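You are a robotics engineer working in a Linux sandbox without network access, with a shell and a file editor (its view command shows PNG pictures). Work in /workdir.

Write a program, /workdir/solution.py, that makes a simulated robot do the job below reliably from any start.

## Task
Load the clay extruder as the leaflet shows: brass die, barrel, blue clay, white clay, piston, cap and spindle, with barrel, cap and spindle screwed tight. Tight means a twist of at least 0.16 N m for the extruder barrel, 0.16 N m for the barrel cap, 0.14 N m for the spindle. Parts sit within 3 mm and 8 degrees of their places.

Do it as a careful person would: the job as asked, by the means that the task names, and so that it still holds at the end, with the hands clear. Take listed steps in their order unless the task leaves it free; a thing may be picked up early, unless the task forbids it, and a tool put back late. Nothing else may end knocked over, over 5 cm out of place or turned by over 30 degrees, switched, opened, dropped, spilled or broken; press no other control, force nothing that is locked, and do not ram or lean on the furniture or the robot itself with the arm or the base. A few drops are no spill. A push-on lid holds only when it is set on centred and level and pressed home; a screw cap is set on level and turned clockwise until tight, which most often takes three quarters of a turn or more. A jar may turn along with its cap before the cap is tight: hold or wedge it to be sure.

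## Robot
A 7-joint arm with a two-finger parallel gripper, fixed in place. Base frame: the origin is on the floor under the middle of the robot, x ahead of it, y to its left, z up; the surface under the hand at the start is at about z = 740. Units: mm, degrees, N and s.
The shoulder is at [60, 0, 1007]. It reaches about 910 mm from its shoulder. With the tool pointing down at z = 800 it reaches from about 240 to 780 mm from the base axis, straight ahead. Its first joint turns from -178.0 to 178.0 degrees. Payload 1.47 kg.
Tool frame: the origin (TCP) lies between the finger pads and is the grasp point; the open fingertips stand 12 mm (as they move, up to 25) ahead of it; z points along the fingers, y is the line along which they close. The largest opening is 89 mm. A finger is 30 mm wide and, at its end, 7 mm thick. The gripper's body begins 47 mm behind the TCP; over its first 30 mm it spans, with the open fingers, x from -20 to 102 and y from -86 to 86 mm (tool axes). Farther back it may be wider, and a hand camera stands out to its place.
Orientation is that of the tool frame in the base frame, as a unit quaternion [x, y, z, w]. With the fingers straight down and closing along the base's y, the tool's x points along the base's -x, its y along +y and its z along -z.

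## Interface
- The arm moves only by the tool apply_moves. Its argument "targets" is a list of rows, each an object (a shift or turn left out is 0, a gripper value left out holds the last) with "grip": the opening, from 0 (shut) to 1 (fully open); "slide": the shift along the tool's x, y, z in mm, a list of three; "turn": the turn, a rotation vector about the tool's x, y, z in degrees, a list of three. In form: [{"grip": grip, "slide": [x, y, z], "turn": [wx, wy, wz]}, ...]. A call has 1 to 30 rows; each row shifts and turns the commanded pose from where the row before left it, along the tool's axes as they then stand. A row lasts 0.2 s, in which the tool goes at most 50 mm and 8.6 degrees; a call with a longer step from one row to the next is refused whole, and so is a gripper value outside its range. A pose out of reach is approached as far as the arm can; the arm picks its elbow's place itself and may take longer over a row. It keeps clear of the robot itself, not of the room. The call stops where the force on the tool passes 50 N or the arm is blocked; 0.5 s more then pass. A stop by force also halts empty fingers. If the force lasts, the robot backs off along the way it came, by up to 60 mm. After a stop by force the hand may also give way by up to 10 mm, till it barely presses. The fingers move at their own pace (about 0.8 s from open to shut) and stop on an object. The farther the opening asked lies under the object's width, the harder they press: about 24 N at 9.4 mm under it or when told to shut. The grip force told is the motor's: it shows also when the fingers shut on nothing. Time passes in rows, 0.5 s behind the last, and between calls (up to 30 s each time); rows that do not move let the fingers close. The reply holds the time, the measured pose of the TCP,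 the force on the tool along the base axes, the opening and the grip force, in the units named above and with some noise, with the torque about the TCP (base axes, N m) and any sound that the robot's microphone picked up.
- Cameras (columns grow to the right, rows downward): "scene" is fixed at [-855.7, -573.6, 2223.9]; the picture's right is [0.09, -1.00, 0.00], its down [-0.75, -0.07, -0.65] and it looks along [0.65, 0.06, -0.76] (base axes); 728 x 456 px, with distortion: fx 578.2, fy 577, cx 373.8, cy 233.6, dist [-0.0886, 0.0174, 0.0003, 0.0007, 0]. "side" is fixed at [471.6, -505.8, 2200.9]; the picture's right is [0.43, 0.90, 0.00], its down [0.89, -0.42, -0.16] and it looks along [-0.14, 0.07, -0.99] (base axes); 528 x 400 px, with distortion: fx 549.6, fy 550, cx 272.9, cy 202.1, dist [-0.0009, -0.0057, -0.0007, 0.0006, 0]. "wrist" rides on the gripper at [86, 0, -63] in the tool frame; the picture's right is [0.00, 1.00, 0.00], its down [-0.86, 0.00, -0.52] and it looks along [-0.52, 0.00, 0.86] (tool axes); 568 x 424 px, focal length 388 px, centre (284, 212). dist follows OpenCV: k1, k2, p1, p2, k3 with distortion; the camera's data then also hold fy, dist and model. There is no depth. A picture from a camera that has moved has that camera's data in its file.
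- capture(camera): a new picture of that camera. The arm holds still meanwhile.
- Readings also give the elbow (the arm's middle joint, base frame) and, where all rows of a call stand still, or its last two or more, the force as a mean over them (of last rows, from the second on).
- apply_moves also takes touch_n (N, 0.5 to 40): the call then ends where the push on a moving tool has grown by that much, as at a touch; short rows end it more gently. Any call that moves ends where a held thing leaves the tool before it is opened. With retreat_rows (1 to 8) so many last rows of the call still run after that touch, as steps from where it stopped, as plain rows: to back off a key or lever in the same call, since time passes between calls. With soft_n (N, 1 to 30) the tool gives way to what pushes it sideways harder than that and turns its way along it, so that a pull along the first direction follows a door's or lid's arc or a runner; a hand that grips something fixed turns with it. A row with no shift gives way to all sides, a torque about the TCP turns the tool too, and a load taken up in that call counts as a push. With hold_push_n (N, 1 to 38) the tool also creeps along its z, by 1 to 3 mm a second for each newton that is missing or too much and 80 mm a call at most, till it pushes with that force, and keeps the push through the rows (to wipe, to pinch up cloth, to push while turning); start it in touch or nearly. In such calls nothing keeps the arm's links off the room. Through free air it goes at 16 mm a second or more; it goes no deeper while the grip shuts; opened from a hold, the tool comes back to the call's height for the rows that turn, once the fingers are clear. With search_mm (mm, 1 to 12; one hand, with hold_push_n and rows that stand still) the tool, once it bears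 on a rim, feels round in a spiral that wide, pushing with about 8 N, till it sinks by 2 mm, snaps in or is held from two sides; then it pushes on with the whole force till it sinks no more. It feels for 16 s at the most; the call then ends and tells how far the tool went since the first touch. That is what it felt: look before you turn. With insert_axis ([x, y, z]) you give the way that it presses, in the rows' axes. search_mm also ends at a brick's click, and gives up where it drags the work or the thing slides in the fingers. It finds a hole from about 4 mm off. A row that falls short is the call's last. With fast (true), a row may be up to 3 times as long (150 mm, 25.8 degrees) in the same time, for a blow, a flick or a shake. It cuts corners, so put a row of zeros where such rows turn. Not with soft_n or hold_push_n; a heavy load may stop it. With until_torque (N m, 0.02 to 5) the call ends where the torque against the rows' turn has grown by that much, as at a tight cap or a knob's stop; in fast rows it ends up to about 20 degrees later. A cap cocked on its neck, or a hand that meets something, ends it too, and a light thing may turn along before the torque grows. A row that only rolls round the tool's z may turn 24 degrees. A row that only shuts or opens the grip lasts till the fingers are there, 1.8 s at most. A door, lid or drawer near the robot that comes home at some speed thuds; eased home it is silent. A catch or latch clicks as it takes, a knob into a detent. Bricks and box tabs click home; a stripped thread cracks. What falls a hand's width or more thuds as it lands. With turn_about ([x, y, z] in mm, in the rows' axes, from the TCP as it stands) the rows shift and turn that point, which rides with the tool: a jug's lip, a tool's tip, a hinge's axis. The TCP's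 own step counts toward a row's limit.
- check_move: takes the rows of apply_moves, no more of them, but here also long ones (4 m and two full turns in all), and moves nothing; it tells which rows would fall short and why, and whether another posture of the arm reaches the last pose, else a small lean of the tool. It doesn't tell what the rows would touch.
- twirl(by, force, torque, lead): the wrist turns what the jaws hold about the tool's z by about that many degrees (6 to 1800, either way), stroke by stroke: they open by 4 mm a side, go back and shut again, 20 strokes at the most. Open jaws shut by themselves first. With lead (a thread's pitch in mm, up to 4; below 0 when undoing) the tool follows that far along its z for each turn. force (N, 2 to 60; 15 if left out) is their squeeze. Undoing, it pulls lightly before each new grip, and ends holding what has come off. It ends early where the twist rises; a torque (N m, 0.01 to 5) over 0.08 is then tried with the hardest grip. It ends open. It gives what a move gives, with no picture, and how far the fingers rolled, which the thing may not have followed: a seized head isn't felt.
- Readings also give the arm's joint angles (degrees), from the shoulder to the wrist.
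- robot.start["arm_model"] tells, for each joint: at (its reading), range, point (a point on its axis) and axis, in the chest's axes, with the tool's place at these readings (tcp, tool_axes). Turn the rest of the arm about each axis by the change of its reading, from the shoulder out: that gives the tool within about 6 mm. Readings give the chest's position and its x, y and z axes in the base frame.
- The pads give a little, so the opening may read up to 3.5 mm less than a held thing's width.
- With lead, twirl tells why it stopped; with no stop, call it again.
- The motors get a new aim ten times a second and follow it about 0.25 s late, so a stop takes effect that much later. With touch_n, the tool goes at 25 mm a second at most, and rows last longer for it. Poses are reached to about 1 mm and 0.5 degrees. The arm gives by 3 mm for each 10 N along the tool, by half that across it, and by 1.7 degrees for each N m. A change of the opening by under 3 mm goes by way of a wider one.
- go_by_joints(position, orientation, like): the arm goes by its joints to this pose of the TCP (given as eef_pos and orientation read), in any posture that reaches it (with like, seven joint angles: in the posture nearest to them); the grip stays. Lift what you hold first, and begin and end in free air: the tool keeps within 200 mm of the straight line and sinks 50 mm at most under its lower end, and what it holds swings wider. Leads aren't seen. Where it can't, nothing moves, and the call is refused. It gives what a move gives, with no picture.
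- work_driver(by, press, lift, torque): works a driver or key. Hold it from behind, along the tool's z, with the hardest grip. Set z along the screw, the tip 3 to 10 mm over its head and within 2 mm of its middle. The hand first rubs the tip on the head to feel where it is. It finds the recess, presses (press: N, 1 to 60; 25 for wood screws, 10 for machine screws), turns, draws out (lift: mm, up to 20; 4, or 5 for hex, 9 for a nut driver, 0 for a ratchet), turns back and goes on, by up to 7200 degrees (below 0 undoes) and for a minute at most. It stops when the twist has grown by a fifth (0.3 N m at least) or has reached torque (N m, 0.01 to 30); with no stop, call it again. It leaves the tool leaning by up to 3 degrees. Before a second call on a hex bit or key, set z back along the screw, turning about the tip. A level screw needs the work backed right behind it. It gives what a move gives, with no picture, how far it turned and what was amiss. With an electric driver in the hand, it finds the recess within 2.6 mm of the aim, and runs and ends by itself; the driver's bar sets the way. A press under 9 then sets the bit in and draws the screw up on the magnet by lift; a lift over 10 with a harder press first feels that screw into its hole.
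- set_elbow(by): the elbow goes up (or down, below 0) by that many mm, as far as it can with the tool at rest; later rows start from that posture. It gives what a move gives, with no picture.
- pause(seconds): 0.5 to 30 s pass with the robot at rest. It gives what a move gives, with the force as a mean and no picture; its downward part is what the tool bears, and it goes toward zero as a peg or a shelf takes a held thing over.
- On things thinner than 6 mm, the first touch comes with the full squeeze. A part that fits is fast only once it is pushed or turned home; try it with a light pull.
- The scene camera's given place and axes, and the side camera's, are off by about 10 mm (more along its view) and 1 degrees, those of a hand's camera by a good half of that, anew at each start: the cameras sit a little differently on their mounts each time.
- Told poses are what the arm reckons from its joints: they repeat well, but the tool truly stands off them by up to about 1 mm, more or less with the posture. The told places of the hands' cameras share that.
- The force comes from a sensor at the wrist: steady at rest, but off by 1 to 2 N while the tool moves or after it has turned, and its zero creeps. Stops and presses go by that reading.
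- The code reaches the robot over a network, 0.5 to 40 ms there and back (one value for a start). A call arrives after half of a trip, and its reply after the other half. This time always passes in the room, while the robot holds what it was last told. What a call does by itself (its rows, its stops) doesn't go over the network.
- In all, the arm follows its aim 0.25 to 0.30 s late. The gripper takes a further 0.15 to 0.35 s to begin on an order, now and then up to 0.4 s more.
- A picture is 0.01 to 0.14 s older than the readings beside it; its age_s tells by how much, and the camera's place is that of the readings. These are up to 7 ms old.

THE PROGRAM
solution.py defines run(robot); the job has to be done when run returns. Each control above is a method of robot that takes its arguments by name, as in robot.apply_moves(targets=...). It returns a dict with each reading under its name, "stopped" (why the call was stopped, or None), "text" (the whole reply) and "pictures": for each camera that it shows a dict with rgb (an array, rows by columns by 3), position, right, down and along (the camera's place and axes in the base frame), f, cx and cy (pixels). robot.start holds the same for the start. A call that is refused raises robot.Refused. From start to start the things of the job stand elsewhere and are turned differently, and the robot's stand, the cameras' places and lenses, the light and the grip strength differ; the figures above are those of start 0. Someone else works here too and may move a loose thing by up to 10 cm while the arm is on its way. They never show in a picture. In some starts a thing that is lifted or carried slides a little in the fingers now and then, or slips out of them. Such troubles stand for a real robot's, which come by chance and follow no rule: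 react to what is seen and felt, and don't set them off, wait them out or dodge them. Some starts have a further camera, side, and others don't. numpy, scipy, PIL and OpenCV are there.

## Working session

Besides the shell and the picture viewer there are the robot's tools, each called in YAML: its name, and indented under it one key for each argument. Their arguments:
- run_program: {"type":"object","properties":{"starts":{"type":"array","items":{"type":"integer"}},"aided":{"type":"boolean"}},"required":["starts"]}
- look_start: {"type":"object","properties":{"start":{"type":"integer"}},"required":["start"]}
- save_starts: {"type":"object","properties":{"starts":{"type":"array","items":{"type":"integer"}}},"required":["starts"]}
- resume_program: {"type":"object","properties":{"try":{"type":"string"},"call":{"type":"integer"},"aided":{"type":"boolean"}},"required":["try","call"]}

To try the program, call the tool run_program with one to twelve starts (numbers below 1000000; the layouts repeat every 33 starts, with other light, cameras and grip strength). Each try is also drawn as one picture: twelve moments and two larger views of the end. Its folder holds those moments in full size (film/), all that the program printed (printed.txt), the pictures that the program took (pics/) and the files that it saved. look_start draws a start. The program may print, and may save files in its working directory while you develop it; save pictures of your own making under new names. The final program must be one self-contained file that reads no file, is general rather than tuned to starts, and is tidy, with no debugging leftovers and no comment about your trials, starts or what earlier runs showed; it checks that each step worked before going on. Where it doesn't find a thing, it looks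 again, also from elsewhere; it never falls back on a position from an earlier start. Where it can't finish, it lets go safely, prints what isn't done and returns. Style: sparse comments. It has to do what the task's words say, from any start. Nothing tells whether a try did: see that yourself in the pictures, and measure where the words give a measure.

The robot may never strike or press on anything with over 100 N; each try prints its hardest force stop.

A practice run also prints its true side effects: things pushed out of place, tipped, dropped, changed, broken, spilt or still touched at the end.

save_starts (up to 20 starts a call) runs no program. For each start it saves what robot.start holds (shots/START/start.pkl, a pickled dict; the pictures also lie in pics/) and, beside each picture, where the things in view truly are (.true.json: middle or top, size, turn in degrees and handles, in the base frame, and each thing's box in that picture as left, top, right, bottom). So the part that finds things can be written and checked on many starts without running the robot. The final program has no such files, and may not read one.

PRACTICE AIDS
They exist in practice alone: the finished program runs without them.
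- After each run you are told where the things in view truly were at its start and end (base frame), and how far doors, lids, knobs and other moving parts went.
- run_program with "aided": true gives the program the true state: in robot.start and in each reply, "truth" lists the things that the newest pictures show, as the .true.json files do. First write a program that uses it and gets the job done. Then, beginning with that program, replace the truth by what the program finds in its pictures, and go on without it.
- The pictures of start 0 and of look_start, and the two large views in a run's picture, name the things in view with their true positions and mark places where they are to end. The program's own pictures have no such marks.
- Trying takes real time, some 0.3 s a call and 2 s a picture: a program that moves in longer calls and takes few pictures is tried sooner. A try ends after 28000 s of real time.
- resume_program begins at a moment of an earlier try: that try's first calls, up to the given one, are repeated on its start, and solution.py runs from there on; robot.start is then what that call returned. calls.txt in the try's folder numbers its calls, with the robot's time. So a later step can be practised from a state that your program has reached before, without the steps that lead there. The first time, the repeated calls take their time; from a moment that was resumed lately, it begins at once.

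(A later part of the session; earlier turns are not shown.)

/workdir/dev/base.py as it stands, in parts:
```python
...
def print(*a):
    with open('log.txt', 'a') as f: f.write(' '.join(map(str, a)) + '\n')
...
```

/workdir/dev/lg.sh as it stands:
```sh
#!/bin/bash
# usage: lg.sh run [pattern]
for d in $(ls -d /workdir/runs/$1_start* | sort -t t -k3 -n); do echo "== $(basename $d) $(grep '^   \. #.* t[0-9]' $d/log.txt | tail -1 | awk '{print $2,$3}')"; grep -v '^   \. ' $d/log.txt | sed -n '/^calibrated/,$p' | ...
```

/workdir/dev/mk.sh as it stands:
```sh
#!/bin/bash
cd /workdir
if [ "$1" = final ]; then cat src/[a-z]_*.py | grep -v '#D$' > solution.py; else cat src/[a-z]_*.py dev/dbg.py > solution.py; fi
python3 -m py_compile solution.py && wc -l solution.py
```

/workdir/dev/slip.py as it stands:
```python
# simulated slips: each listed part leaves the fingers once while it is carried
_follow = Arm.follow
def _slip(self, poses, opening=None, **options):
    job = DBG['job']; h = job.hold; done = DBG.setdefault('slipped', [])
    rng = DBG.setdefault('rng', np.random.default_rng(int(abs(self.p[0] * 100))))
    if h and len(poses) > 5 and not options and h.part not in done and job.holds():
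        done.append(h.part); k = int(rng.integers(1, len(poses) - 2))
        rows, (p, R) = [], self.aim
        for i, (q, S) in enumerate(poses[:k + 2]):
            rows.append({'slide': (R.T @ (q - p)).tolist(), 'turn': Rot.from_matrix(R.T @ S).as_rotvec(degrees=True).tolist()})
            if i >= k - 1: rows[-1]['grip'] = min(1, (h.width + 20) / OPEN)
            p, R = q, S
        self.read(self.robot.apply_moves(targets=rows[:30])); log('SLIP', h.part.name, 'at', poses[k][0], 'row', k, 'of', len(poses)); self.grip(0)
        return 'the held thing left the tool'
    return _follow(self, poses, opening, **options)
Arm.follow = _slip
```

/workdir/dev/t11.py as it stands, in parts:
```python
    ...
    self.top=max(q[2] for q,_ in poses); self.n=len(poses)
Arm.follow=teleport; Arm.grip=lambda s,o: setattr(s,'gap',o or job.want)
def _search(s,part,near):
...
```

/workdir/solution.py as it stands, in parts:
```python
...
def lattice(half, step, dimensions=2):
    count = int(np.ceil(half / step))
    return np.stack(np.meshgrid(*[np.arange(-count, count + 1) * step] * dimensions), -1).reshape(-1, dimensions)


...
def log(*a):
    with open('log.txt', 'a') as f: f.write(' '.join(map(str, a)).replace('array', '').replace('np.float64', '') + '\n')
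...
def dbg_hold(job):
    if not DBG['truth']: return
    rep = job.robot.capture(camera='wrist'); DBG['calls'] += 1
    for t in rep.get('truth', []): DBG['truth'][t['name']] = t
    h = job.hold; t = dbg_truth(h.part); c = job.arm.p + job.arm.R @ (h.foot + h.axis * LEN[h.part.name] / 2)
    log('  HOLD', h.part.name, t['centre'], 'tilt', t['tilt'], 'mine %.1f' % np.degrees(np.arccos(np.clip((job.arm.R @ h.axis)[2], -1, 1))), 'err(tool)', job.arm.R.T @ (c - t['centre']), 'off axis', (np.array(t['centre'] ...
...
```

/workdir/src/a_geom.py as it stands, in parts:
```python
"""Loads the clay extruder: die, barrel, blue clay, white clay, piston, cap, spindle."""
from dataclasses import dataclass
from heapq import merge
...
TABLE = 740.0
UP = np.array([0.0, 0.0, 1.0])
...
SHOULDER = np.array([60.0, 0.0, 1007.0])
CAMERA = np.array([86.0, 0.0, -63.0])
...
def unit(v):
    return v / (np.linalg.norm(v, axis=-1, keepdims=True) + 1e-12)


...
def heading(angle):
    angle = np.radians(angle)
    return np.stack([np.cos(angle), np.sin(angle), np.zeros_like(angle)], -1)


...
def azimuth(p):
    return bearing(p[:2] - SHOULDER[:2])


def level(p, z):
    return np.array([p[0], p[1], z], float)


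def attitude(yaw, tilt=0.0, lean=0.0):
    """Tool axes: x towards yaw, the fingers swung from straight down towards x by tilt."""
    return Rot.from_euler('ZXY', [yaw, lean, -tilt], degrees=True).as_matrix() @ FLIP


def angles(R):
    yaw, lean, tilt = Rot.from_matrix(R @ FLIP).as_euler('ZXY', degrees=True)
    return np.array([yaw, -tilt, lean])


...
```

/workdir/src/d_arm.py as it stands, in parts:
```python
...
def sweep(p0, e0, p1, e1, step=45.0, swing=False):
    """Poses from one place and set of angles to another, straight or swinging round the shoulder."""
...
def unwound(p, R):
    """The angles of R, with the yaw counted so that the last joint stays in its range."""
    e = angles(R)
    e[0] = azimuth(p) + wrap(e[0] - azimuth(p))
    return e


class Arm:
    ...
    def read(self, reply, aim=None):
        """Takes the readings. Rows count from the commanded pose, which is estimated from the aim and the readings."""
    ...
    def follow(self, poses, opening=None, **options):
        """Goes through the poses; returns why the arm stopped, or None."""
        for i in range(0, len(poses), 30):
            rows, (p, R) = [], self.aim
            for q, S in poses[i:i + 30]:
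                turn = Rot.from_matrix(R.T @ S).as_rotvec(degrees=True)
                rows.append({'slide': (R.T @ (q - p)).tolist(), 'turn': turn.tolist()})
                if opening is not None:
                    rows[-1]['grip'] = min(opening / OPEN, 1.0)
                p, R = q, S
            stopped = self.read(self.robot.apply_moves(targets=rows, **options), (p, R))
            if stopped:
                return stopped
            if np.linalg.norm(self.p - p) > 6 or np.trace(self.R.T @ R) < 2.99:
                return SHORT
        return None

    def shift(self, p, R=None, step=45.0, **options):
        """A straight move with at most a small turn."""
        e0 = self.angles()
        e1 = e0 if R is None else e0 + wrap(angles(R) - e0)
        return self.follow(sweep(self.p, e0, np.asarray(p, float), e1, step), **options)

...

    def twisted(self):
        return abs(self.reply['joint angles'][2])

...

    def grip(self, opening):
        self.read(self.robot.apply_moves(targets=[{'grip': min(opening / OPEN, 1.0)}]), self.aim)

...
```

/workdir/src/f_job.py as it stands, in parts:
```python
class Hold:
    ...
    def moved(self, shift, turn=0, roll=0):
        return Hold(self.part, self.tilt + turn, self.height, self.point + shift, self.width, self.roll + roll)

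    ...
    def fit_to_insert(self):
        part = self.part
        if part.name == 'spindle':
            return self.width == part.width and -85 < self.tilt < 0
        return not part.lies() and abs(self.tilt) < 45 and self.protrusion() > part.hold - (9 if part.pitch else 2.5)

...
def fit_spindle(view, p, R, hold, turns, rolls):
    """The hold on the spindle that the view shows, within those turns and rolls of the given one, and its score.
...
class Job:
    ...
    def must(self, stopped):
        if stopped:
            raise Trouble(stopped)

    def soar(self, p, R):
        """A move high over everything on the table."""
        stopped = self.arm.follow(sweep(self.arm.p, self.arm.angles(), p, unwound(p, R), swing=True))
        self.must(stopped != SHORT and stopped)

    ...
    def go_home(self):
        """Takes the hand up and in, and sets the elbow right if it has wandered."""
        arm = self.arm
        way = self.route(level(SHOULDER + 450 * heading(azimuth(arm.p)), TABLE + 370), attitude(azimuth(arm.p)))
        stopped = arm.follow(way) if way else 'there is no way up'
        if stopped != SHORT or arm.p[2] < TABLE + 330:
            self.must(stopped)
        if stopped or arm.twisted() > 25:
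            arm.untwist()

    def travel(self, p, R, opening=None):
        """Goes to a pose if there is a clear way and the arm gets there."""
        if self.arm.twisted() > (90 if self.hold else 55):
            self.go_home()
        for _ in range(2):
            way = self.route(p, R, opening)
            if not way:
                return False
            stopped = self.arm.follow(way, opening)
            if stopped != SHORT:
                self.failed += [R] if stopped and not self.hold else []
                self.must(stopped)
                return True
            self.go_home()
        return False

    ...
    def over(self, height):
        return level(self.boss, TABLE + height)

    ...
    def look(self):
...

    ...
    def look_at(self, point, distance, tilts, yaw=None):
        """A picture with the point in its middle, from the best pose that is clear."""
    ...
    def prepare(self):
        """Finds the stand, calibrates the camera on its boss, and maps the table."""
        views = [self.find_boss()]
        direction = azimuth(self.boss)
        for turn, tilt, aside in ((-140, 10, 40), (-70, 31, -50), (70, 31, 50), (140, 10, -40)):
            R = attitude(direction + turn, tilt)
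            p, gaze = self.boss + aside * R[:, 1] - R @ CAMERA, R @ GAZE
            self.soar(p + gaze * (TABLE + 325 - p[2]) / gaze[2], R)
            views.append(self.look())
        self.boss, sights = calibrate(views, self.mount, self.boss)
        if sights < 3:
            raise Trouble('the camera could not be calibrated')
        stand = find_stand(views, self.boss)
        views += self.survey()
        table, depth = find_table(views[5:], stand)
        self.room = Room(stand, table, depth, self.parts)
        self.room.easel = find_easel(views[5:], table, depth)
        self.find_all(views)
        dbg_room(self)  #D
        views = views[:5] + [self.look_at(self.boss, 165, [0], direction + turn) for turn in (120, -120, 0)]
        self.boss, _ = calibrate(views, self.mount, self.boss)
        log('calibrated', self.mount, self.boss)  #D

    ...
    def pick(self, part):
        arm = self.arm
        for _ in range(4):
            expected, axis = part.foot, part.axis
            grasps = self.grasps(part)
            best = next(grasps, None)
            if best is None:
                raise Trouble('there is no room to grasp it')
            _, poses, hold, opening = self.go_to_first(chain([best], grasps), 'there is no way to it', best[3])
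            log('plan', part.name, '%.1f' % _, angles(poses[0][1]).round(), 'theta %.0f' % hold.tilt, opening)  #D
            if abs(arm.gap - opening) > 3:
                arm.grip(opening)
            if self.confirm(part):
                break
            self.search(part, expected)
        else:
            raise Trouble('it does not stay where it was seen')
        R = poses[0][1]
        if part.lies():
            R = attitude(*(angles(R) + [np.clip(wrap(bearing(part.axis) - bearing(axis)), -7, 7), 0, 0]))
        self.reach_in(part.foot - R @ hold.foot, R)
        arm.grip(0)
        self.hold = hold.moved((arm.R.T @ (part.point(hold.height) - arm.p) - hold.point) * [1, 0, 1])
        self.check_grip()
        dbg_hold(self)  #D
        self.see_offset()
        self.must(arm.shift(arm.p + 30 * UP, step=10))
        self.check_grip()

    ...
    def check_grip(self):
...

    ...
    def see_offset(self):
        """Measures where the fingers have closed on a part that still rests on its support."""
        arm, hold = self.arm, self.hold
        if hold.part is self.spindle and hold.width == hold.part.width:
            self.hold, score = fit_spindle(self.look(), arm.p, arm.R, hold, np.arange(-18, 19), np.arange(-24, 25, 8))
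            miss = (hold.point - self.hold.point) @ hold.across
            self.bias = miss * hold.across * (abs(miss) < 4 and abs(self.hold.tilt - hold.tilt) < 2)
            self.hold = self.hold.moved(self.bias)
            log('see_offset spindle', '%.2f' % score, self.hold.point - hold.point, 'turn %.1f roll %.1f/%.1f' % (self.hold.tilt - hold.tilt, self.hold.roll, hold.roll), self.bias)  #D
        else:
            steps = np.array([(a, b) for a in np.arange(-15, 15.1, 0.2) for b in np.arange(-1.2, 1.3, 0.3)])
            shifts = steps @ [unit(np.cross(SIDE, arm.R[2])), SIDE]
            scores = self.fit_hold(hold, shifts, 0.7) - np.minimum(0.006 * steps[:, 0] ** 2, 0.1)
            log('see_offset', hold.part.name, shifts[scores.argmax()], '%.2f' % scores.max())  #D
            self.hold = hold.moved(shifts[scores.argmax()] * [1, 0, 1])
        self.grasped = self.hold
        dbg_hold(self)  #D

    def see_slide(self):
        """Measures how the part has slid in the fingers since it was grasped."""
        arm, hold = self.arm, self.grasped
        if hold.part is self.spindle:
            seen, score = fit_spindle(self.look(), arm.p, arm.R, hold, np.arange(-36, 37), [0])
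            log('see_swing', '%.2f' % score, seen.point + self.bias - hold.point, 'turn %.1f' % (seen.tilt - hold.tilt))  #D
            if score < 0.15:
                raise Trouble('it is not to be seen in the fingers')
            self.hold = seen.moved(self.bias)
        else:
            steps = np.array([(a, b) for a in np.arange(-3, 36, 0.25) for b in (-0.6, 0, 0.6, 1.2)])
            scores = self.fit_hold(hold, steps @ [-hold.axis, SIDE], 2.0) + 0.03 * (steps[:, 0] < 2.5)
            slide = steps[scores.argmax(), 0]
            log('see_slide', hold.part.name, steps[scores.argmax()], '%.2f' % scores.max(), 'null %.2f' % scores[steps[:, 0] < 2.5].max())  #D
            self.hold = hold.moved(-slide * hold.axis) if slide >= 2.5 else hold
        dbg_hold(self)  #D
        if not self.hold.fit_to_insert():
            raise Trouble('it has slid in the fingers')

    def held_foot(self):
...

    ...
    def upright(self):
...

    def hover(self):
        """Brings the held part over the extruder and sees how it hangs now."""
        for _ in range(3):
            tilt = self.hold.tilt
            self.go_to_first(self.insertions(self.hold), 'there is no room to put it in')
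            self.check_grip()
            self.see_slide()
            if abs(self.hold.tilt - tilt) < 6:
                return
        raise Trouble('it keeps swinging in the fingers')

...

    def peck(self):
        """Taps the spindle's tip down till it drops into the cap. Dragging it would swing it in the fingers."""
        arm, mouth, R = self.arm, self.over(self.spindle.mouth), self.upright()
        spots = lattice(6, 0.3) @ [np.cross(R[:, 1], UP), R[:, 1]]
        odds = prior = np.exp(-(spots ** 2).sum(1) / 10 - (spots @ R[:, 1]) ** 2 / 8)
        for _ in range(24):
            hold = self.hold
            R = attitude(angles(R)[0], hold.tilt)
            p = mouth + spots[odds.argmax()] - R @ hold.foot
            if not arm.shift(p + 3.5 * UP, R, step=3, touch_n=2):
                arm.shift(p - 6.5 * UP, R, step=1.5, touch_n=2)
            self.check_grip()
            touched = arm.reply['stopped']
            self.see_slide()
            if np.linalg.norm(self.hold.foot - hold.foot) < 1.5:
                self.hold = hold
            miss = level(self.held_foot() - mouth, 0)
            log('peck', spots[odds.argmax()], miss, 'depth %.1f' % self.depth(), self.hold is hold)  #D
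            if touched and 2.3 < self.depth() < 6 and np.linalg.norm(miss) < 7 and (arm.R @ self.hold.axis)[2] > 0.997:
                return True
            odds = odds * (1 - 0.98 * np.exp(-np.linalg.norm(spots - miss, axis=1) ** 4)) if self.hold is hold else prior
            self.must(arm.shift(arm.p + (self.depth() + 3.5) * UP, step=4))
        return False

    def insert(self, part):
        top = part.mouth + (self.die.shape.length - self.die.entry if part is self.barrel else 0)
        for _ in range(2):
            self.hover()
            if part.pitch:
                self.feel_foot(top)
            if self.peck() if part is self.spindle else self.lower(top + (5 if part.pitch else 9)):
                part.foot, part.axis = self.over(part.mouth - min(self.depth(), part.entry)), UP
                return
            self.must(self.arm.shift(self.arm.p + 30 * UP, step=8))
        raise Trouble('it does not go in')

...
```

```bash
cd /workdir; python3 - <<'E'
s=open('/workdir/src/d_arm.py').read()
def between(a,b,new):
    global s
    i=s.index(a); j=s.index(b,i); s=s[:i]+new+s[j:]
s=s.replace("            if np.linalg.norm(self.p - p) > 6 or np.trace(self.R.T @ R) < 2.99:\n",
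"            if np.linalg.norm(self.p - p) > (4 if 'out of reach' in self.reply['text'] else 12) or np.trace(self.R.T @ R) < 2.99:\n")
between('    def twisted(self','    def grip(self','''    def carry(self, poses, opening=None):
        """Follows a long way, keeping the elbow on top."""
        for chunk in np.array_split(np.arange(len(poses)), len(poses) // 8 + 1):
            stopped = self.follow([poses[i] for i in chunk], opening) or self.raise_elbow()
            if stopped:
                return stopped
        return None

    def raise_elbow(self, slack=0.13):
        if abs(np.sin(np.radians(self.reply['joint angles'][1:3])).prod()) > slack:
            return self.read(self.robot.set_elbow(by=150), self.aim)
        return None

    def twisted(self):
        return abs(self.reply['joint angles'][2])

    def untwist(self):
        """Draws the hand in by the joints, so that the first joint points the way of the arm."""
        direction = float(azimuth(self.p))
        p, quat = level(SHOULDER + 370 * heading(direction), self.p[2]), Rot.from_matrix(attitude(direction)).as_quat()
        self.raise_elbow(0.05)
        with suppress(self.robot.Refused):
            self.read(self.robot.go_by_joints(position=p.tolist(), orientation=quat.tolist(),
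                                              like=[direction, -20, 0, 114, 0, 86, 0]))

''')
open('/workdir/src/d_arm.py','w').write(s)
s=open('/workdir/src/a_geom.py').read()
s=s.replace("from dataclasses","from contextlib import suppress\nfrom dataclasses")
open('/workdir/src/a_geom.py','w').write(s)

s=open('/workdir/src/f_job.py').read()
s=s.replace("stopped = self.arm.follow(sweep(self.arm.p, self.arm.angles(), p, unwound(p, R), swing=True))","stopped = self.arm.carry(sweep(self.arm.p, self.arm.angles(), p, unwound(p, R), swing=True))")
s=s.replace("stopped = arm.follow(way) if way else","stopped = arm.carry(way) if way else")
s=s.replace("SHOULDER + 450 * heading(azimuth(arm.p)), TABLE + 370","SHOULDER + 470 * heading(azimuth(arm.p)), TABLE + 370")
s=s.replace("stopped = self.arm.follow(way, opening)","stopped = self.arm.carry(way, opening)")
s=s.replace("if self.arm.twisted() > (90 if self.hold else 55):","if self.arm.twisted() > (100 if self.hold else 70):")
s=s.replace('''        views = views[:5] + [self.look_at(self.boss, 165, [0], direction + turn) for turn in (120, -120, 0)]
''','''        views = views[:5] + [self.look_at(self.boss, 170, tilts, direction + turn) for turn, tilts in
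                             ((130, [-12, 0]), (70, [31]), (0, [-12, 0]), (-70, [31]), (-130, [-12, 0]))]
''')
between('''            miss = (hold.point - self.hold.point) @ hold.across''','''            self.hold = self.hold.moved(self.bias)''','''            # The table gives the knob's height better than the picture gives its distance.
            ray = unit(hold.point - CAMERA)
            miss = (hold.point - self.hold.point) @ hold.across / (ray @ hold.across)
            self.bias = miss * ray * (abs(miss) < 10 and abs(self.hold.tilt - hold.tilt) < 4)
''')
between('    def peck(self','    def insert(self','''    def peck(self):
        """Taps the spindle's tip down till it drops into the cap. Dragging it would swing it in the fingers."""
        arm, hold, mouth, R = self.arm, self.hold, self.over(self.spindle.mouth), self.upright()
        spots = lattice(7, 0.3) @ [np.cross(R[:, 1], UP), R[:, 1]]
        odds = np.exp(-(spots ** 2).sum(1) / 14 - (spots @ R[:, 1]) ** 2 / 6)
        for _ in range(36):
            p = mouth + spots[odds.argmax()] - R @ hold.foot
            touched = arm.shift(p + 3.5 * UP, R, step=3, touch_n=2) or arm.shift(p - 6.5 * UP, R, step=1.5, touch_n=2)
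            if touched and 0.8 < self.depth() < 3:
                touched = arm.shift(level(arm.p, p[2] - 7), R, step=1, touch_n=3)
            self.check_grip()
            depth, miss = self.depth(), level(self.held_foot() - mouth, 0)
            self.see_slide()
            slid = np.linalg.norm(self.hold.foot - hold.foot) > 2
            log('peck', spots[odds.argmax()], miss, 'depth %.1f' % depth, 'slid' * int(slid))  #D
            if slid:
                return False
            self.hold = hold
            if touched and 2.6 < depth < 6:
                return True
            odds *= 1 - (0.98 if depth < 0.8 else 0.4) * np.exp(-np.linalg.norm(spots - miss, axis=1) ** 4 / 1.5)
            self.must(arm.shift(arm.p + (depth + 3.5) * UP, step=4))
        return False

''')
s=s.replace('''        for _ in range(2):
            self.hover()
''','''        for _ in range(3):
            self.hover()
''')
open('/workdir/src/f_job.py','w').write(s)
s=open('/workdir/dev/t11.py').read()
s=s.replace("Arm.follow=teleport;","Arm.follow=Arm.carry=teleport;")
open('/workdir/dev/t11.py','w').write(s)
E
python3 dev/t11.py 0 | tail; dev/mk.sh; cat dev/slip.py >> solution.py; sed -i 's/^_follow = Arm.follow/_follow = Arm.carry/; s/^Arm.follow = _slip/Arm.carry = _slip/' dev/slip.py; dev/mk.sh
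```

```text
--- 0
   plan white clay 4.8 [-134.  -16.    0.] theta -16 47 | insert [  0. -16.   0.] top 983 1.9s
   plan spindle 2.4 [-132.   30.    0.] theta -60 67 | insert [ 70. -60.   0.] top 1044 0.5s
1488 solution.py
1488 solution.py
```

run_program:
  starts: [21,1,7,12]
  aided: true

```text
start 21: the program ran to its end; ended at 664 s after 275 calls; force stops 0; side effects: none; picture: runs/024_start21/film.png
truly, at the start (base frame, mm): brass die middle [410.0, 752.0, 774.0], turned -57.0 degrees; blue clay slug middle [578.0, 194.0, 753.0], turned -116.0 degrees; white clay slug middle [383.0, 445.0, 753.0], turned 109.0 degrees; piston middle [445.0, 508.0, 751.0], turned -142.0 degrees; extruder barrel middle [540.0, 363.0, 792.0], turned 28.0 degrees; barrel cap middle [736.0, 151.0, 755.0], turned 39.0 degrees; spindle middle [266.0, 557.0, 763.0], turned -104.0 degrees; leaflet middle [821.0, 345.0, 873.0], turned -39.0 degrees
truly, at the end (base frame, mm): brass die middle [512.0, 450.0, 812.0], turned -45.0 degrees; blue clay slug middle [512.0, 450.0, 837.0], turned -88.0 degrees; white clay slug middle [512.0, 449.0, 864.0], turned 76.0 degrees; piston middle [513.0, 450.0, 889.0], turned 78.0 degrees; extruder barrel middle [513.0, 449.0, 853.0], turned 31.0 degrees; barrel cap middle [513.0, 449.0, 906.0], turned 68.0 degrees; spindle middle [513.0, 449.0, 945.0], turned -172.0 degrees

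start 1: the program ran to its end; ended at 759 s after 349 calls; force stops 0; side effects: none; picture: runs/024_start1/film.png
truly, at the start (base frame, mm): brass die middle [285.0, 514.0, 774.0], turned -29.0 degrees; blue clay slug middle [306.0, 326.0, 753.0], turned 5.0 degrees; white clay slug middle [542.0, 177.0, 753.0], turned 87.0 degrees; piston middle [428.0, 152.0, 751.0], turned -96.0 degrees; extruder barrel middle [412.0, 361.0, 792.0], turned -137.0 degrees; barrel cap middle [562.0, 431.0, 755.0], turned 146.0 degrees; spindle middle [630.0, 367.0, 763.0], turned 126.0 degrees; steel die middle [241.0, 538.0, 774.0], turned -29.0 degrees; black die middle [329.0, 490.0, 774.0], turned -29.0 degrees; die rack middle [307.0, 502.0, 758.0], turned -29.0 degrees
truly, at the end (base frame, mm): brass die middle [514.0, 308.0, 812.0], turned -141.0 degrees; blue clay slug middle [512.0, 308.0, 837.0], turned -7.0 degrees; white clay slug middle [512.0, 307.0, 864.0], turned 151.0 degrees; piston middle [513.0, 309.0, 889.0], turned -89.0 degrees; extruder barrel middle [513.0, 308.0, 853.0], turned -148.0 degrees; barrel cap middle [513.0, 308.0, 906.0], turned 121.0 degrees; spindle middle [513.0, 307.0, 945.0], turned 38.0 degrees; black die middle [329.0, 490.0, 774.0], turned -29.0 degrees; die rack middle [307.0, 502.0, 758.0], turned -29.0 degrees

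start 7: the program ran to its end; ended at 614 s after 257 calls; force stops 0; side effects: none; picture: runs/024_start7/film.png
truly, at the start (base frame, mm): brass die middle [340.0, 528.0, 774.0], turned -70.0 degrees; blue clay slug middle [562.0, 279.0, 753.0], turned -47.0 degrees; white clay slug middle [579.0, 178.0, 753.0], turned -10.0 degrees; piston middle [316.0, 377.0, 751.0], turned 53.0 degrees; extruder barrel middle [450.0, 302.0, 792.0], turned 52.0 degrees; barrel cap middle [625.0, 83.0, 755.0], turned -75.0 degrees; spindle middle [223.0, 471.0, 763.0], turned -138.0 degrees; black die middle [356.0, 481.0, 774.0], turned -70.0 degrees
truly, at the end (base frame, mm): brass die middle [478.0, 414.0, 812.0], turned -137.0 degrees; blue clay slug middle [476.0, 413.0, 837.0], turned -38.0 degrees; white clay slug middle [477.0, 414.0, 864.0], turned 18.0 degrees; extruder barrel middle [477.0, 414.0, 853.0], turned 59.0 degrees; barrel cap middle [477.0, 414.0, 906.0], turned -44.0 degrees; spindle middle [477.0, 414.0, 945.0], turned -150.0 degrees; black die middle [356.0, 481.0, 774.0], turned -70.0 degrees; die rack middle [348.0, 504.0, 758.0], turned -70.0 degrees; steel die middle [323.0, 575.0, 774.0], turned -70.0 degrees

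start 12: the program ran to its end; ended at 752 s after 345 calls; force stops 0; side effects: none; picture: runs/024_start12/film.png
truly, at the start (base frame, mm): brass die middle [220.0, 505.0, 774.0], turned -62.0 degrees; blue clay slug middle [565.0, 241.0, 753.0], turned 107.0 degrees; white clay slug middle [368.0, 342.0, 753.0], turned 137.0 degrees; piston middle [517.0, 512.0, 751.0], turned 124.0 degrees; extruder barrel middle [432.0, 208.0, 792.0], turned 125.0 degrees; barrel cap middle [580.0, 445.0, 755.0], turned 155.0 degrees; spindle middle [442.0, 464.0, 763.0], turned 84.0 degrees
truly, at the end (base frame, mm): brass die middle [477.0, 344.0, 812.0], turned -135.0 degrees; blue clay slug middle [476.0, 343.0, 837.0], turned -146.0 degrees; white clay slug middle [477.0, 344.0, 864.0], turned 122.0 degrees; piston middle [477.0, 343.0, 889.0], turned 118.0 degrees; extruder barrel middle [477.0, 343.0, 853.0], turned 135.0 degrees; barrel cap middle [477.0, 343.0, 906.0], turned 146.0 degrees; spindle middle [477.0, 343.0, 945.0], turned -143.0 degrees; black die middle [243.0, 461.0, 774.0], turned -62.0 degrees; die rack middle [231.0, 483.0, 758.0], turned -62.0 degrees
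```

```bash
cd /workdir; grep -h calibrated runs/024*/log.txt; dev/lg.sh 024 'TROUBLE|peck|felt spindle|see_offset spindle|put down|mounted|TRUE piston' 130; ls runs/024_start7
```

```text
calibrated [ 2.   4.8  4.5  0.3 -0.  -0.1] [513.5 307.2 814. ]
calibrated [-0.2 -1.8 -1.6 -0.2  0.5  0.3] [478.  343.5 814. ]
calibrated [-1.1 -0.3  5.6 -0.4  0.2 -0.1] [512.8 449.6 814. ]
calibrated [-0.6 -3.2 -4.9  0.1  0.   0.5] [478.2 412.7 814. ]
== 024_start1 #349 t759
mounted brass die [ 0.1 -0.2 -3. ] edges 0.41 like 0.92
mounted barrel [-0.1  0.2 -0.5] edges 0.43 like 0.89
mounted blue clay [-2.3  0.8  0. ] edges 0.43 like 0.74
mounted white clay [-1.2 -1.5  0. ] edges 0.48 like 0.62
  TRUE piston [428.0, 152.0, 751.0] tilt 0 yaw -96.0 err [-0.2 -0.3  0. ] 
mounted piston [0.9 1.4 0. ] edges 0.49 like 0.37
  TRUE piston [513.0, 309.0, 889.0] tilt 0 yaw -89.0 err [ 0.5 -1.8  0. ] 
mounted cap [ 0.1 -0.1  0.8] edges 0.46 like 0.98
see_offset spindle [ 0.2  0.3 -0. ] 0.33
put down spindle [697.3  21.1 768.2] [-0.9 -0.5 -0. ]
see_offset spindle 0.26 [0.4 0.2 0.1] turn -0.4 roll -1.4/-0.0 [ 0.4 -0.  -0.3]
felt spindle 0.0 True
peck [0. 0. 0.] [-0.3  0.2  0. ] depth 0.6 
peck [ 0.8 -0.9  0. ] [ 0.8 -1.   0. ] depth 0.1 
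peck [-1.2  1.3  0. ] [-1.3  0.8  0. ] depth 3.9 
mounted spindle [-0.   0.1 -0.1] edges 0.29 like 0.90
== 024_start7 #257 t614
mounted brass die [ 0.  -0.  -1.4] edges 0.41 like 0.40
mounted barrel [ 0.  -0.  -1.1] edges 0.44 like 0.89
mounted blue clay [-1.8  0.2  0. ] edges 0.47 like 0.63
mounted white clay [-0.8 -1.   0. ] edges 0.49 like 0.70
  TRUE piston [316.0, 377.0, 751.0] tilt 0 yaw 53.0 err [1.9 0.4 0. ] 
mounted piston [ 1.  -0.6  0. ] edges 0.54 like 0.38
  TRUE piston [478.0, 413.0, 889.0] tilt 0 yaw 41.0 err [ 0.2 -0.3  0. ] 
mounted cap [ 0.1 -0.1  0.5] edges 0.44 like 0.85
see_offset spindle 0.32 [ 0.2 -0.9  0.2] turn 0.3 roll -0.2/0.0 [ 1.1 -0.  -1. ]
felt spindle -0.0 True
peck [0. 0. 0.] [ 0.3 -0.3  0. ] depth 3.9 
mounted spindle [-0.1  0.1 -0.2] edges 0.35 like 0.69
== 024_start12 #345 t752
mounted brass die [-0.1  0.1 -2.1] edges 0.42 like 0.95
mounted barrel [ 0.1 -0.2 -0.1] edges 0.39 like 0.88
TROUBLE blue clay it is not in the fingers
mounted blue clay [-1.6  0.6  0. ] edges 0.40 like 0.63
mounted white clay [-0.9  1.   0. ] edges 0.54 like 0.67
  TRUE piston [517.0, 512.0, 751.0] tilt 0 yaw 124.0 err [-0.2 -0.3  0. ] 
mounted piston [ 0.2 -0.3  0. ] edges 0.42 like 0.45
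  TRUE piston [477.0, 343.0, 889.0] tilt 0 yaw 119.0 err [1.  0.5 0. ] 
mounted cap [ 0.1 -0.1  1.2] edges 0.45 like 0.96
see_offset spindle 0.05 [ -7.3  -0.1 -24.1] turn 4.8 roll 0.0/-0.0 [-0.  0.  0.]
put down spindle [620.5  93.1 774.1] [-0.7  0.7 -0. ]
see_offset spindle 0.28 [ 0.  -0.7  0. ] turn -0.2 roll -1.7/-0.0 [ 0.4 -0.  -0.4]
felt spindle -0.4 True
peck [0. 0. 0.] [-0.2 -0.7  0. ] depth 4.3 
mounted spindle [-0.   0.1 -0. ] edges 0.21 like 0.93
== 024_start21 #275 t664
mounted brass die [-0.4  0.4 -1.3] edges 0.33 like 0.94
mounted barrel [-0.1  0.1 -0.5] edges 0.33 like 0.88
mounted blue clay [-2.   1.7  0. ] edges 0.53 like 0.61
mounted white clay [-0.5  0.5  0. ] edges 0.51 like 0.64
  TRUE piston [445.0, 508.0, 751.0] tilt 0 yaw -142.0 err [-0.6  1.3  0. ] 
mounted piston [-0.1  1.   0. ] edges 0.69 like 0.48
  TRUE piston [513.0, 450.0, 889.0] tilt 0 yaw 78.0 err [-0.2 -0.4  0. ] 
mounted cap [-0.3  0.3  0.6] edges 0.29 like 0.91
see_offset spindle 0.31 [-1.  -0.2 -1. ] turn 0.3 roll -1.8/-0.0 [-2.5  0.   2.1]
felt spindle -1.5 True
peck [0. 0. 0.] [-0.7 -0.2  0. ] depth 3.8 
mounted spindle [-0.5  0.5  0.8] edges 0.20 like 0.93
calls.txt
film
film.png
log.txt
pics
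pics.pkl
printed.txt
solution.py
```

```bash
cd /workdir; grep -v picture runs/024_start12/log.txt | sed -n '/^plan spindle/,$p' | head -34 | cut -c1-200; grep -B2 'see_offset spindle 0.05' runs/024_start12/log.txt | head -2; for d in runs/024*; do python3 - $d <<'E'
import sys,re,numpy as np
J=np.array([[int(x) for x in m.split()] for m in re.findall(r' j \[(.*?)\]',open(sys.argv[1]+'/log.txt').read())])
print(sys.argv[1],'max|j|',np.abs(J).max(0),'min j6',J[:,5].min(),'swivel',np.abs(np.sin(np.radians(J[:,1:3])).prod(1)).max().round(2),'elbow calls',open(sys.argv[1]+'/calls.txt').read().count('set_elbow'),'joints',open(sys.argv[1]+'/calls.txt').read().count('go_by'))
E
done
```

```text
plan spindle 8.2 [-7. 45. -0.] theta 135 67
confirm spindle 0.37 [-0.2 -1.8  0. ]
  TRUE spindle [442.0, 464.0, 763.0] tilt 90 yaw 84.0 err [0.3 0.1 0. ] 0.0
   . #263 t508 [468.9 460.6 770.8] [-6.2 45.   0.2] F [ 0.   0.3 -0.3] gap 66.9 j [ 52  38   7 105 -79  44 127]   
   . #264 t510 [468.8 461.2 770.8] [-6.2 45.  -0. ] F [-0.2  0.2 -0.3] gap 50.9 j [ 52  39   8 105 -78  45 126]   
  HOLD spindle [442.0, 464.0, 763.0] tilt 90 mine 90.0 err(tool) [ 0.2 -0.1  0.2] off axis [-36.  120.5]
see_offset spindle 0.05 [ -7.3  -0.1 -24.1] turn 4.8 roll 0.0/-0.0 [-0.  0.  0.]
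  HOLD spindle [442.0, 464.0, 763.0] tilt 90 mine 94.9 err(tool) [ -4.9  -0.3 -25.8] off axis [-36.  120.5]
   . #268 t513 [468.5 460.7 800.3] [-6.2 45.  -0. ] F [-0.2  0.3 -1. ] gap 50.9 j [ 51  35   8 106 -76  46 123]   
   . #269 t517 [ 390.5  373.2 1113.3] [-6.2 45.  -0. ] F [ 0.   0.2 -0.9] gap 50.9 j [ 48 -11  15 117 -44  64  86]   
   . #270 t520 [ 426.3  294.8 1191.4] [38.8 46.4 -0.1] F [-1.   0.1 -1.8] gap 50.9 j [ 65 -35 -20 130 -24  38  18]   
   . #271 t520 [ 426.7  294.5 1191.4] [38.6 46.3  0. ] F [-1.1  0.  -1.2] gap 50.9 j [ 55 -33 -13 131 -15  36  11]  {'out of reach, approached as far as the arm can': 'row 1'} OUTOFREACH
   . #272 t523 [ 483.5  204.3 1191.7] [98.9 48.8 -0. ] F [-3.5 -1.5 -1.2] gap 50.9 j [104 -44 -68 101   3  74 -65]   
   . #273 t524 [ 483.5  204.8 1191.6] [98.7 48.7 -0.1] F [-3.4 -0.7 -1.2] gap 50.9 j [ 78 -14 -65  99  36  84 -89]  {'out of reach, approached as far as the arm can': 'row 1'} OUTOFREACH
   . #274 t526 [ 517.8  146.  1104.4] [136.4  49.6  -0.1] F [-4.9 -2.4 -1.3] gap 50.9 j [  32   40  -61   62   64  138 -141]   
   . #275 t528 [ 518.1  146.2 1103.9] [136.3  49.8  -0. ] F [-4.7 -2.6 -1.2] gap 50.9 j [   7   29  -12   64   42  124 -130]  {'out of reach, approached as far as the arm can': 'row 1'} OUTOFREACH
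   . #276 t530 [553.4 157.3 798.9] [136.3  49.8  -0. ] F [-4.7 -2.2 -1.2] gap 50.9 j [   8   49   -8   79   38   93 -148]   
   . #277 t533 [553.2 157.5 771.2] [136.4  49.8  -0. ] F [ 0.5 -0.2  0.2] gap 50.9 j [   8   52   -7   79   38   90 -150] STOP stopped in row 14: the force on the tool changed by as much as was asked;
put down spindle [620.5  93.1 774.1] [-0.7  0.7 -0. ]
   . #278 t534 [553.1 157.5 771.2] [136.4  49.8  -0. ] F [ 0.2 -0.1  0. ] gap 66.9 j [   8   52   -7   79   38   90 -150]   
   . #279 t536 [585.7 125.6 809.2] [136.3  49.8  -0. ] F [-0.1 -0.1 -0.1] gap 66.9 j [   3   56   -7   66   36  100 -147]   
   . #280 t538 [582.2 125.4 942.1] [101.6  45.2   0.1] F [1.5 1.2 0.1] gap 88.9 j [   7   22  -13   99   48   81 -125]   
   . #281 t540 [576.6 125.2 969.7] [46.4 37.4 -0. ] F [ 3.1  2.5 -0.2] gap 88.9 j [ 18  -3  -9 131  47  29 -75]   
   . #282 t542 [571.  124.2 994.2] [-2.1 31.1  0.1] F [4.4 3.  0.1] gap 88.9 j [  1  -8  14 132 -16  26  30]   
   . #283 t544 [ 565.5  124.  1019.9] [-50.1  24.7  -0. ] F [4.4 2.8 0.6] gap 88.9 j [  0   2  23 110 -28  63  85]   
   . #284 t546 [ 560.3  123.8 1043.2] [-98.9  18.    0.3] F [4.2 1.8 0.6] gap 88.9 j [  4  15  20  87 -20  89 125]   
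   . #286 t548 [ 575.1  139.1 1043.9] [-37.6  17.9  -0. ] F [3.9 2.9 0.3] gap 88.9 j [ -1   3  22 104 -18  64  66]   
   . #287 t550 [ 587.3  153.8 1044. ] [16.3 18.1 -0.1] F [3.5 3.2 0.7] gap 88.9 j [ -3   0  20 110   0  52   0]   
   . #289 t552 [ 567.   159.7 1044. ] [77.4 17.9 -0.1] F [2.7 2.1 0.4] gap 88.9 j [ -5   4  17 103  17  67 -72]   
   . #290 t554 [ 548.1  164.8 1043.9] [131.3  18.1  -0.1] F [1.7 0.4 0.2] gap 88.9 j [  -6   15   20   87   11   88 -118]   
find spindle [(0.32, 90, ([571.4, 140.9, 763. ])), (0.24, 75, ([567.6, 145. , 756. ])), (0.21, 90, ([478. , 350.9, 763. ])), (0.16, 75, ([479.9, 355.1, 756. ]))]
  TRUE spindle [571.0, 140.0, 763.0] tilt 90 yaw -134.0 err [0.5 0.9 0. ] 0.0
   . #292 t560 [ 547.3  159.8 1006.7] [80.  14.1  0. ] F [2.5 1.7 0.7] gap 88.9 j [ -4   3  17 110  14  63 -72]   
   . #293 t562 [546.2 154.9 970.5] [28.4 10.  -0.4] F [3.  3.3 0.3] gap 88.9 j [ -1   1  18 118   2  51 -12]   
  HOLD spindle [442.0, 464.0, 763.0] tilt 90 mine 90.0 err(tool) [ 0.2 -0.1  0.2] off axis [-36.  120.5]
   . #266 picture 56
runs/024_start1 max|j| [ 95  58  84 144  92 122 174] min j6 19 swivel 0.81 elbow calls 31 joints 0
runs/024_start12 max|j| [104  58  72 137  79 138 159] min j6 19 swivel 0.64 elbow calls 22 joints 0
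runs/024_start21 max|j| [ 90  70  58 121  51 115 165] min j6 20 swivel 0.59 elbow calls 29 joints 0
runs/024_start7 max|j| [ 88  55  61 131  45 111 159] min j6 20 swivel 0.38 elbow calls 18 joints 0
```

```bash
cd /workdir; python3 - <<'E'
s=open('/workdir/src/f_job.py').read()
s=s.replace('''        dbg_hold(self)  #D
        self.see_offset()
''','''        dbg_hold(self)  #D
        if self.hold.fit_to_insert():
            self.see_offset()
''')
s=s.replace('''        if hold.part is self.spindle and hold.width == hold.part.width:
            self.hold, score = fit_spindle(self.look(), arm.p, arm.R, hold, np.arange(-18, 19), np.arange(-24, 25, 8))
''','''        if hold.part is self.spindle:
            seen, score = fit_spindle(self.look(), arm.p, arm.R, hold, np.arange(-18, 19), np.arange(-24, 25, 8))
            self.hold = seen if score > 0.15 else hold
''')
open('/workdir/src/f_job.py','w').write(s)
E
dev/mk.sh; cat dev/slip.py >> solution.py; cat dev/slip.py | head -8
```

```text
1490 solution.py
# simulated slips: each listed part leaves the fingers once while it is carried
_follow = Arm.carry
def _slip(self, poses, opening=None, **options):
    job = DBG['job']; h = job.hold; done = DBG.setdefault('slipped', [])
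    rng = DBG.setdefault('rng', np.random.default_rng(int(abs(self.p[0] * 100))))
    if h and len(poses) > 5 and not options and h.part not in done and job.holds():
        done.append(h.part); k = int(rng.integers(1, len(poses) - 2))
        rows, (p, R) = [], self.aim
```

run_program:
  starts: [13,15,16,17]
  aided: true

```text
start 13: the program ran to its end; ended at 1057 s after 660 calls; force stops 0; side effects: none; picture: runs/025_start13/film.png
truly, at the start (base frame, mm): brass die middle [577.0, -375.0, 774.0], turned -117.0 degrees; blue clay slug middle [363.0, -350.0, 753.0], turned -125.0 degrees; white clay slug middle [82.0, -540.0, 753.0], turned -40.0 degrees; piston middle [417.0, -311.0, 751.0], turned 21.0 degrees; extruder barrel middle [322.0, -457.0, 792.0], turned 47.0 degrees; barrel cap middle [222.0, -495.0, 755.0], turned -118.0 degrees; spindle middle [415.0, -511.0, 763.0], turned 16.0 degrees; black die middle [554.0, -419.0, 774.0], turned -117.0 degrees; steel die middle [600.0, -330.0, 774.0], turned -117.0 degrees; die rack middle [565.0, -397.0, 758.0], turned -117.0 degrees
truly, at the end (base frame, mm): brass die middle [307.0, -513.0, 812.0], turned -84.0 degrees; blue clay slug middle [323.0, -469.0, 753.0], turned -39.0 degrees; white clay slug middle [82.0, -540.0, 753.0], turned -40.0 degrees; piston middle [417.0, -311.0, 751.0], turned 21.0 degrees; extruder barrel middle [308.0, -513.0, 853.0], turned 42.0 degrees; barrel cap middle [222.0, -495.0, 755.0], turned -118.0 degrees; spindle middle [415.0, -511.0, 763.0], turned 16.0 degrees; black die middle [554.0, -419.0, 774.0], turned -117.0 degrees; die rack middle [565.0, -397.0, 758.0], turned -117.0 degrees
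Not done: blue clay, white clay, piston, cap, spindle. Stopped at the blue clay: it is not to be seen

start 15: the program ran to its end; ended at 1307 s after 668 calls; force stops 0; side effects: ext barrel was dropped, not set down; ext die brass was dropped, not set down; picture: runs/025_start15/film.png
truly, at the start (base frame, mm): brass die middle [471.0, 595.0, 774.0], turned -43.0 degrees; blue clay slug middle [571.0, 20.0, 753.0], turned -19.0 degrees; white clay slug middle [634.0, 108.0, 753.0], turned 95.0 degrees; piston middle [403.0, 342.0, 751.0], turned 32.0 degrees; extruder barrel middle [664.0, 329.0, 792.0], turned 56.0 degrees; barrel cap middle [537.0, 198.0, 755.0], turned 111.0 degrees; spindle middle [233.0, 540.0, 763.0], turned 7.0 degrees
truly, at the end (base frame, mm): brass die middle [513.0, 308.0, 812.0], turned -175.0 degrees; blue clay slug middle [571.0, 20.0, 753.0], turned -19.0 degrees; white clay slug middle [634.0, 108.0, 753.0], turned 95.0 degrees; piston middle [403.0, 342.0, 751.0], turned 32.0 degrees; extruder barrel middle [711.0, -68.0, 764.0], turned 25.0 degrees; barrel cap middle [537.0, 198.0, 755.0], turned 112.0 degrees; spindle middle [233.0, 540.0, 763.0], turned 7.0 degrees; black die middle [509.0, 563.0, 774.0], turned -42.0 degrees; steel die middle [435.0, 629.0, 774.0], turned -42.0 degrees; die rack middle [491.0, 580.0, 758.0], turned -42.0 degrees
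Not done: barrel, blue clay, white clay, piston, cap, spindle. Stopped at the barrel: it is not to be seen

start 16: the program ran to its end; ended at 874 s after 462 calls; force stops 0; side effects: none; picture: runs/025_start16/film.png
truly, at the start (base frame, mm): brass die middle [365.0, 532.0, 774.0], turned -46.0 degrees; blue clay slug middle [583.0, 263.0, 753.0], turned -10.0 degrees; white clay slug middle [429.0, 231.0, 753.0], turned -92.0 degrees; piston middle [205.0, 534.0, 751.0], turned 118.0 degrees; extruder barrel middle [499.0, 532.0, 792.0], turned 174.0 degrees; barrel cap middle [589.0, 102.0, 755.0], turned -49.0 degrees; spindle middle [242.0, 448.0, 763.0], turned -164.0 degrees; black die middle [399.0, 496.0, 774.0], turned -46.0 degrees; steel die middle [330.0, 568.0, 774.0], turned -46.0 degrees; die rack middle [382.0, 514.0, 758.0], turned -46.0 degrees
truly, at the end (base frame, mm): brass die middle [477.0, 343.0, 812.0], turned 148.0 degrees; blue clay slug middle [583.0, 263.0, 753.0], turned -10.0 degrees; white clay slug middle [429.0, 231.0, 753.0], turned -92.0 degrees; piston middle [205.0, 534.0, 751.0], turned 118.0 degrees; extruder barrel middle [678.0, -17.0, 764.0], turned -28.0 degrees; barrel cap middle [589.0, 102.0, 755.0], turned -49.0 degrees; spindle middle [242.0, 448.0, 763.0], turned -164.0 degrees; steel die middle [330.0, 568.0, 774.0], turned -46.0 degrees; black die middle [399.0, 496.0, 774.0], turned -46.0 degrees; die rack middle [382.0, 514.0, 758.0], turned -46.0 degrees
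Not done: barrel, blue clay, white clay, piston, cap, spindle. Stopped at the barrel: there is no place to look from

start 17: the program ran to its end; ended at 1076 s after 609 calls; force stops 0; side effects: none; picture: runs/025_start17/film.png
truly, at the start (base frame, mm): brass die middle [248.0, 520.0, 774.0], turned -42.0 degrees; blue clay slug middle [250.0, 301.0, 753.0], turned -105.0 degrees; white clay slug middle [487.0, 190.0, 753.0], turned 29.0 degrees; piston middle [293.0, 370.0, 751.0], turned -149.0 degrees; extruder barrel middle [530.0, 112.0, 792.0], turned 105.0 degrees; barrel cap middle [591.0, -25.0, 755.0], turned -59.0 degrees; spindle middle [420.0, 470.0, 763.0], turned -138.0 degrees
truly, at the end (base frame, mm): brass die middle [152.0, 102.0, 59.0], turned -121.0 degrees; blue clay slug middle [250.0, 301.0, 753.0], turned -105.0 degrees; white clay slug middle [487.0, 190.0, 753.0], turned 29.0 degrees; piston middle [113.0, 540.0, 751.0], turned 36.0 degrees; extruder barrel middle [530.0, 112.0, 792.0], turned 105.0 degrees; barrel cap middle [591.0, -25.0, 755.0], turned -59.0 degrees; spindle middle [420.0, 470.0, 763.0], turned -138.0 degrees; steel die middle [210.0, 553.0, 774.0], turned -42.0 degrees; black die middle [285.0, 486.0, 774.0], turned -42.0 degrees; die rack middle [266.0, 503.0, 758.0], turned -42.0 degrees
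Not done: brass die, barrel, blue clay, white clay, piston, cap, spindle. Stopped at the brass die: it is not to be seen
```

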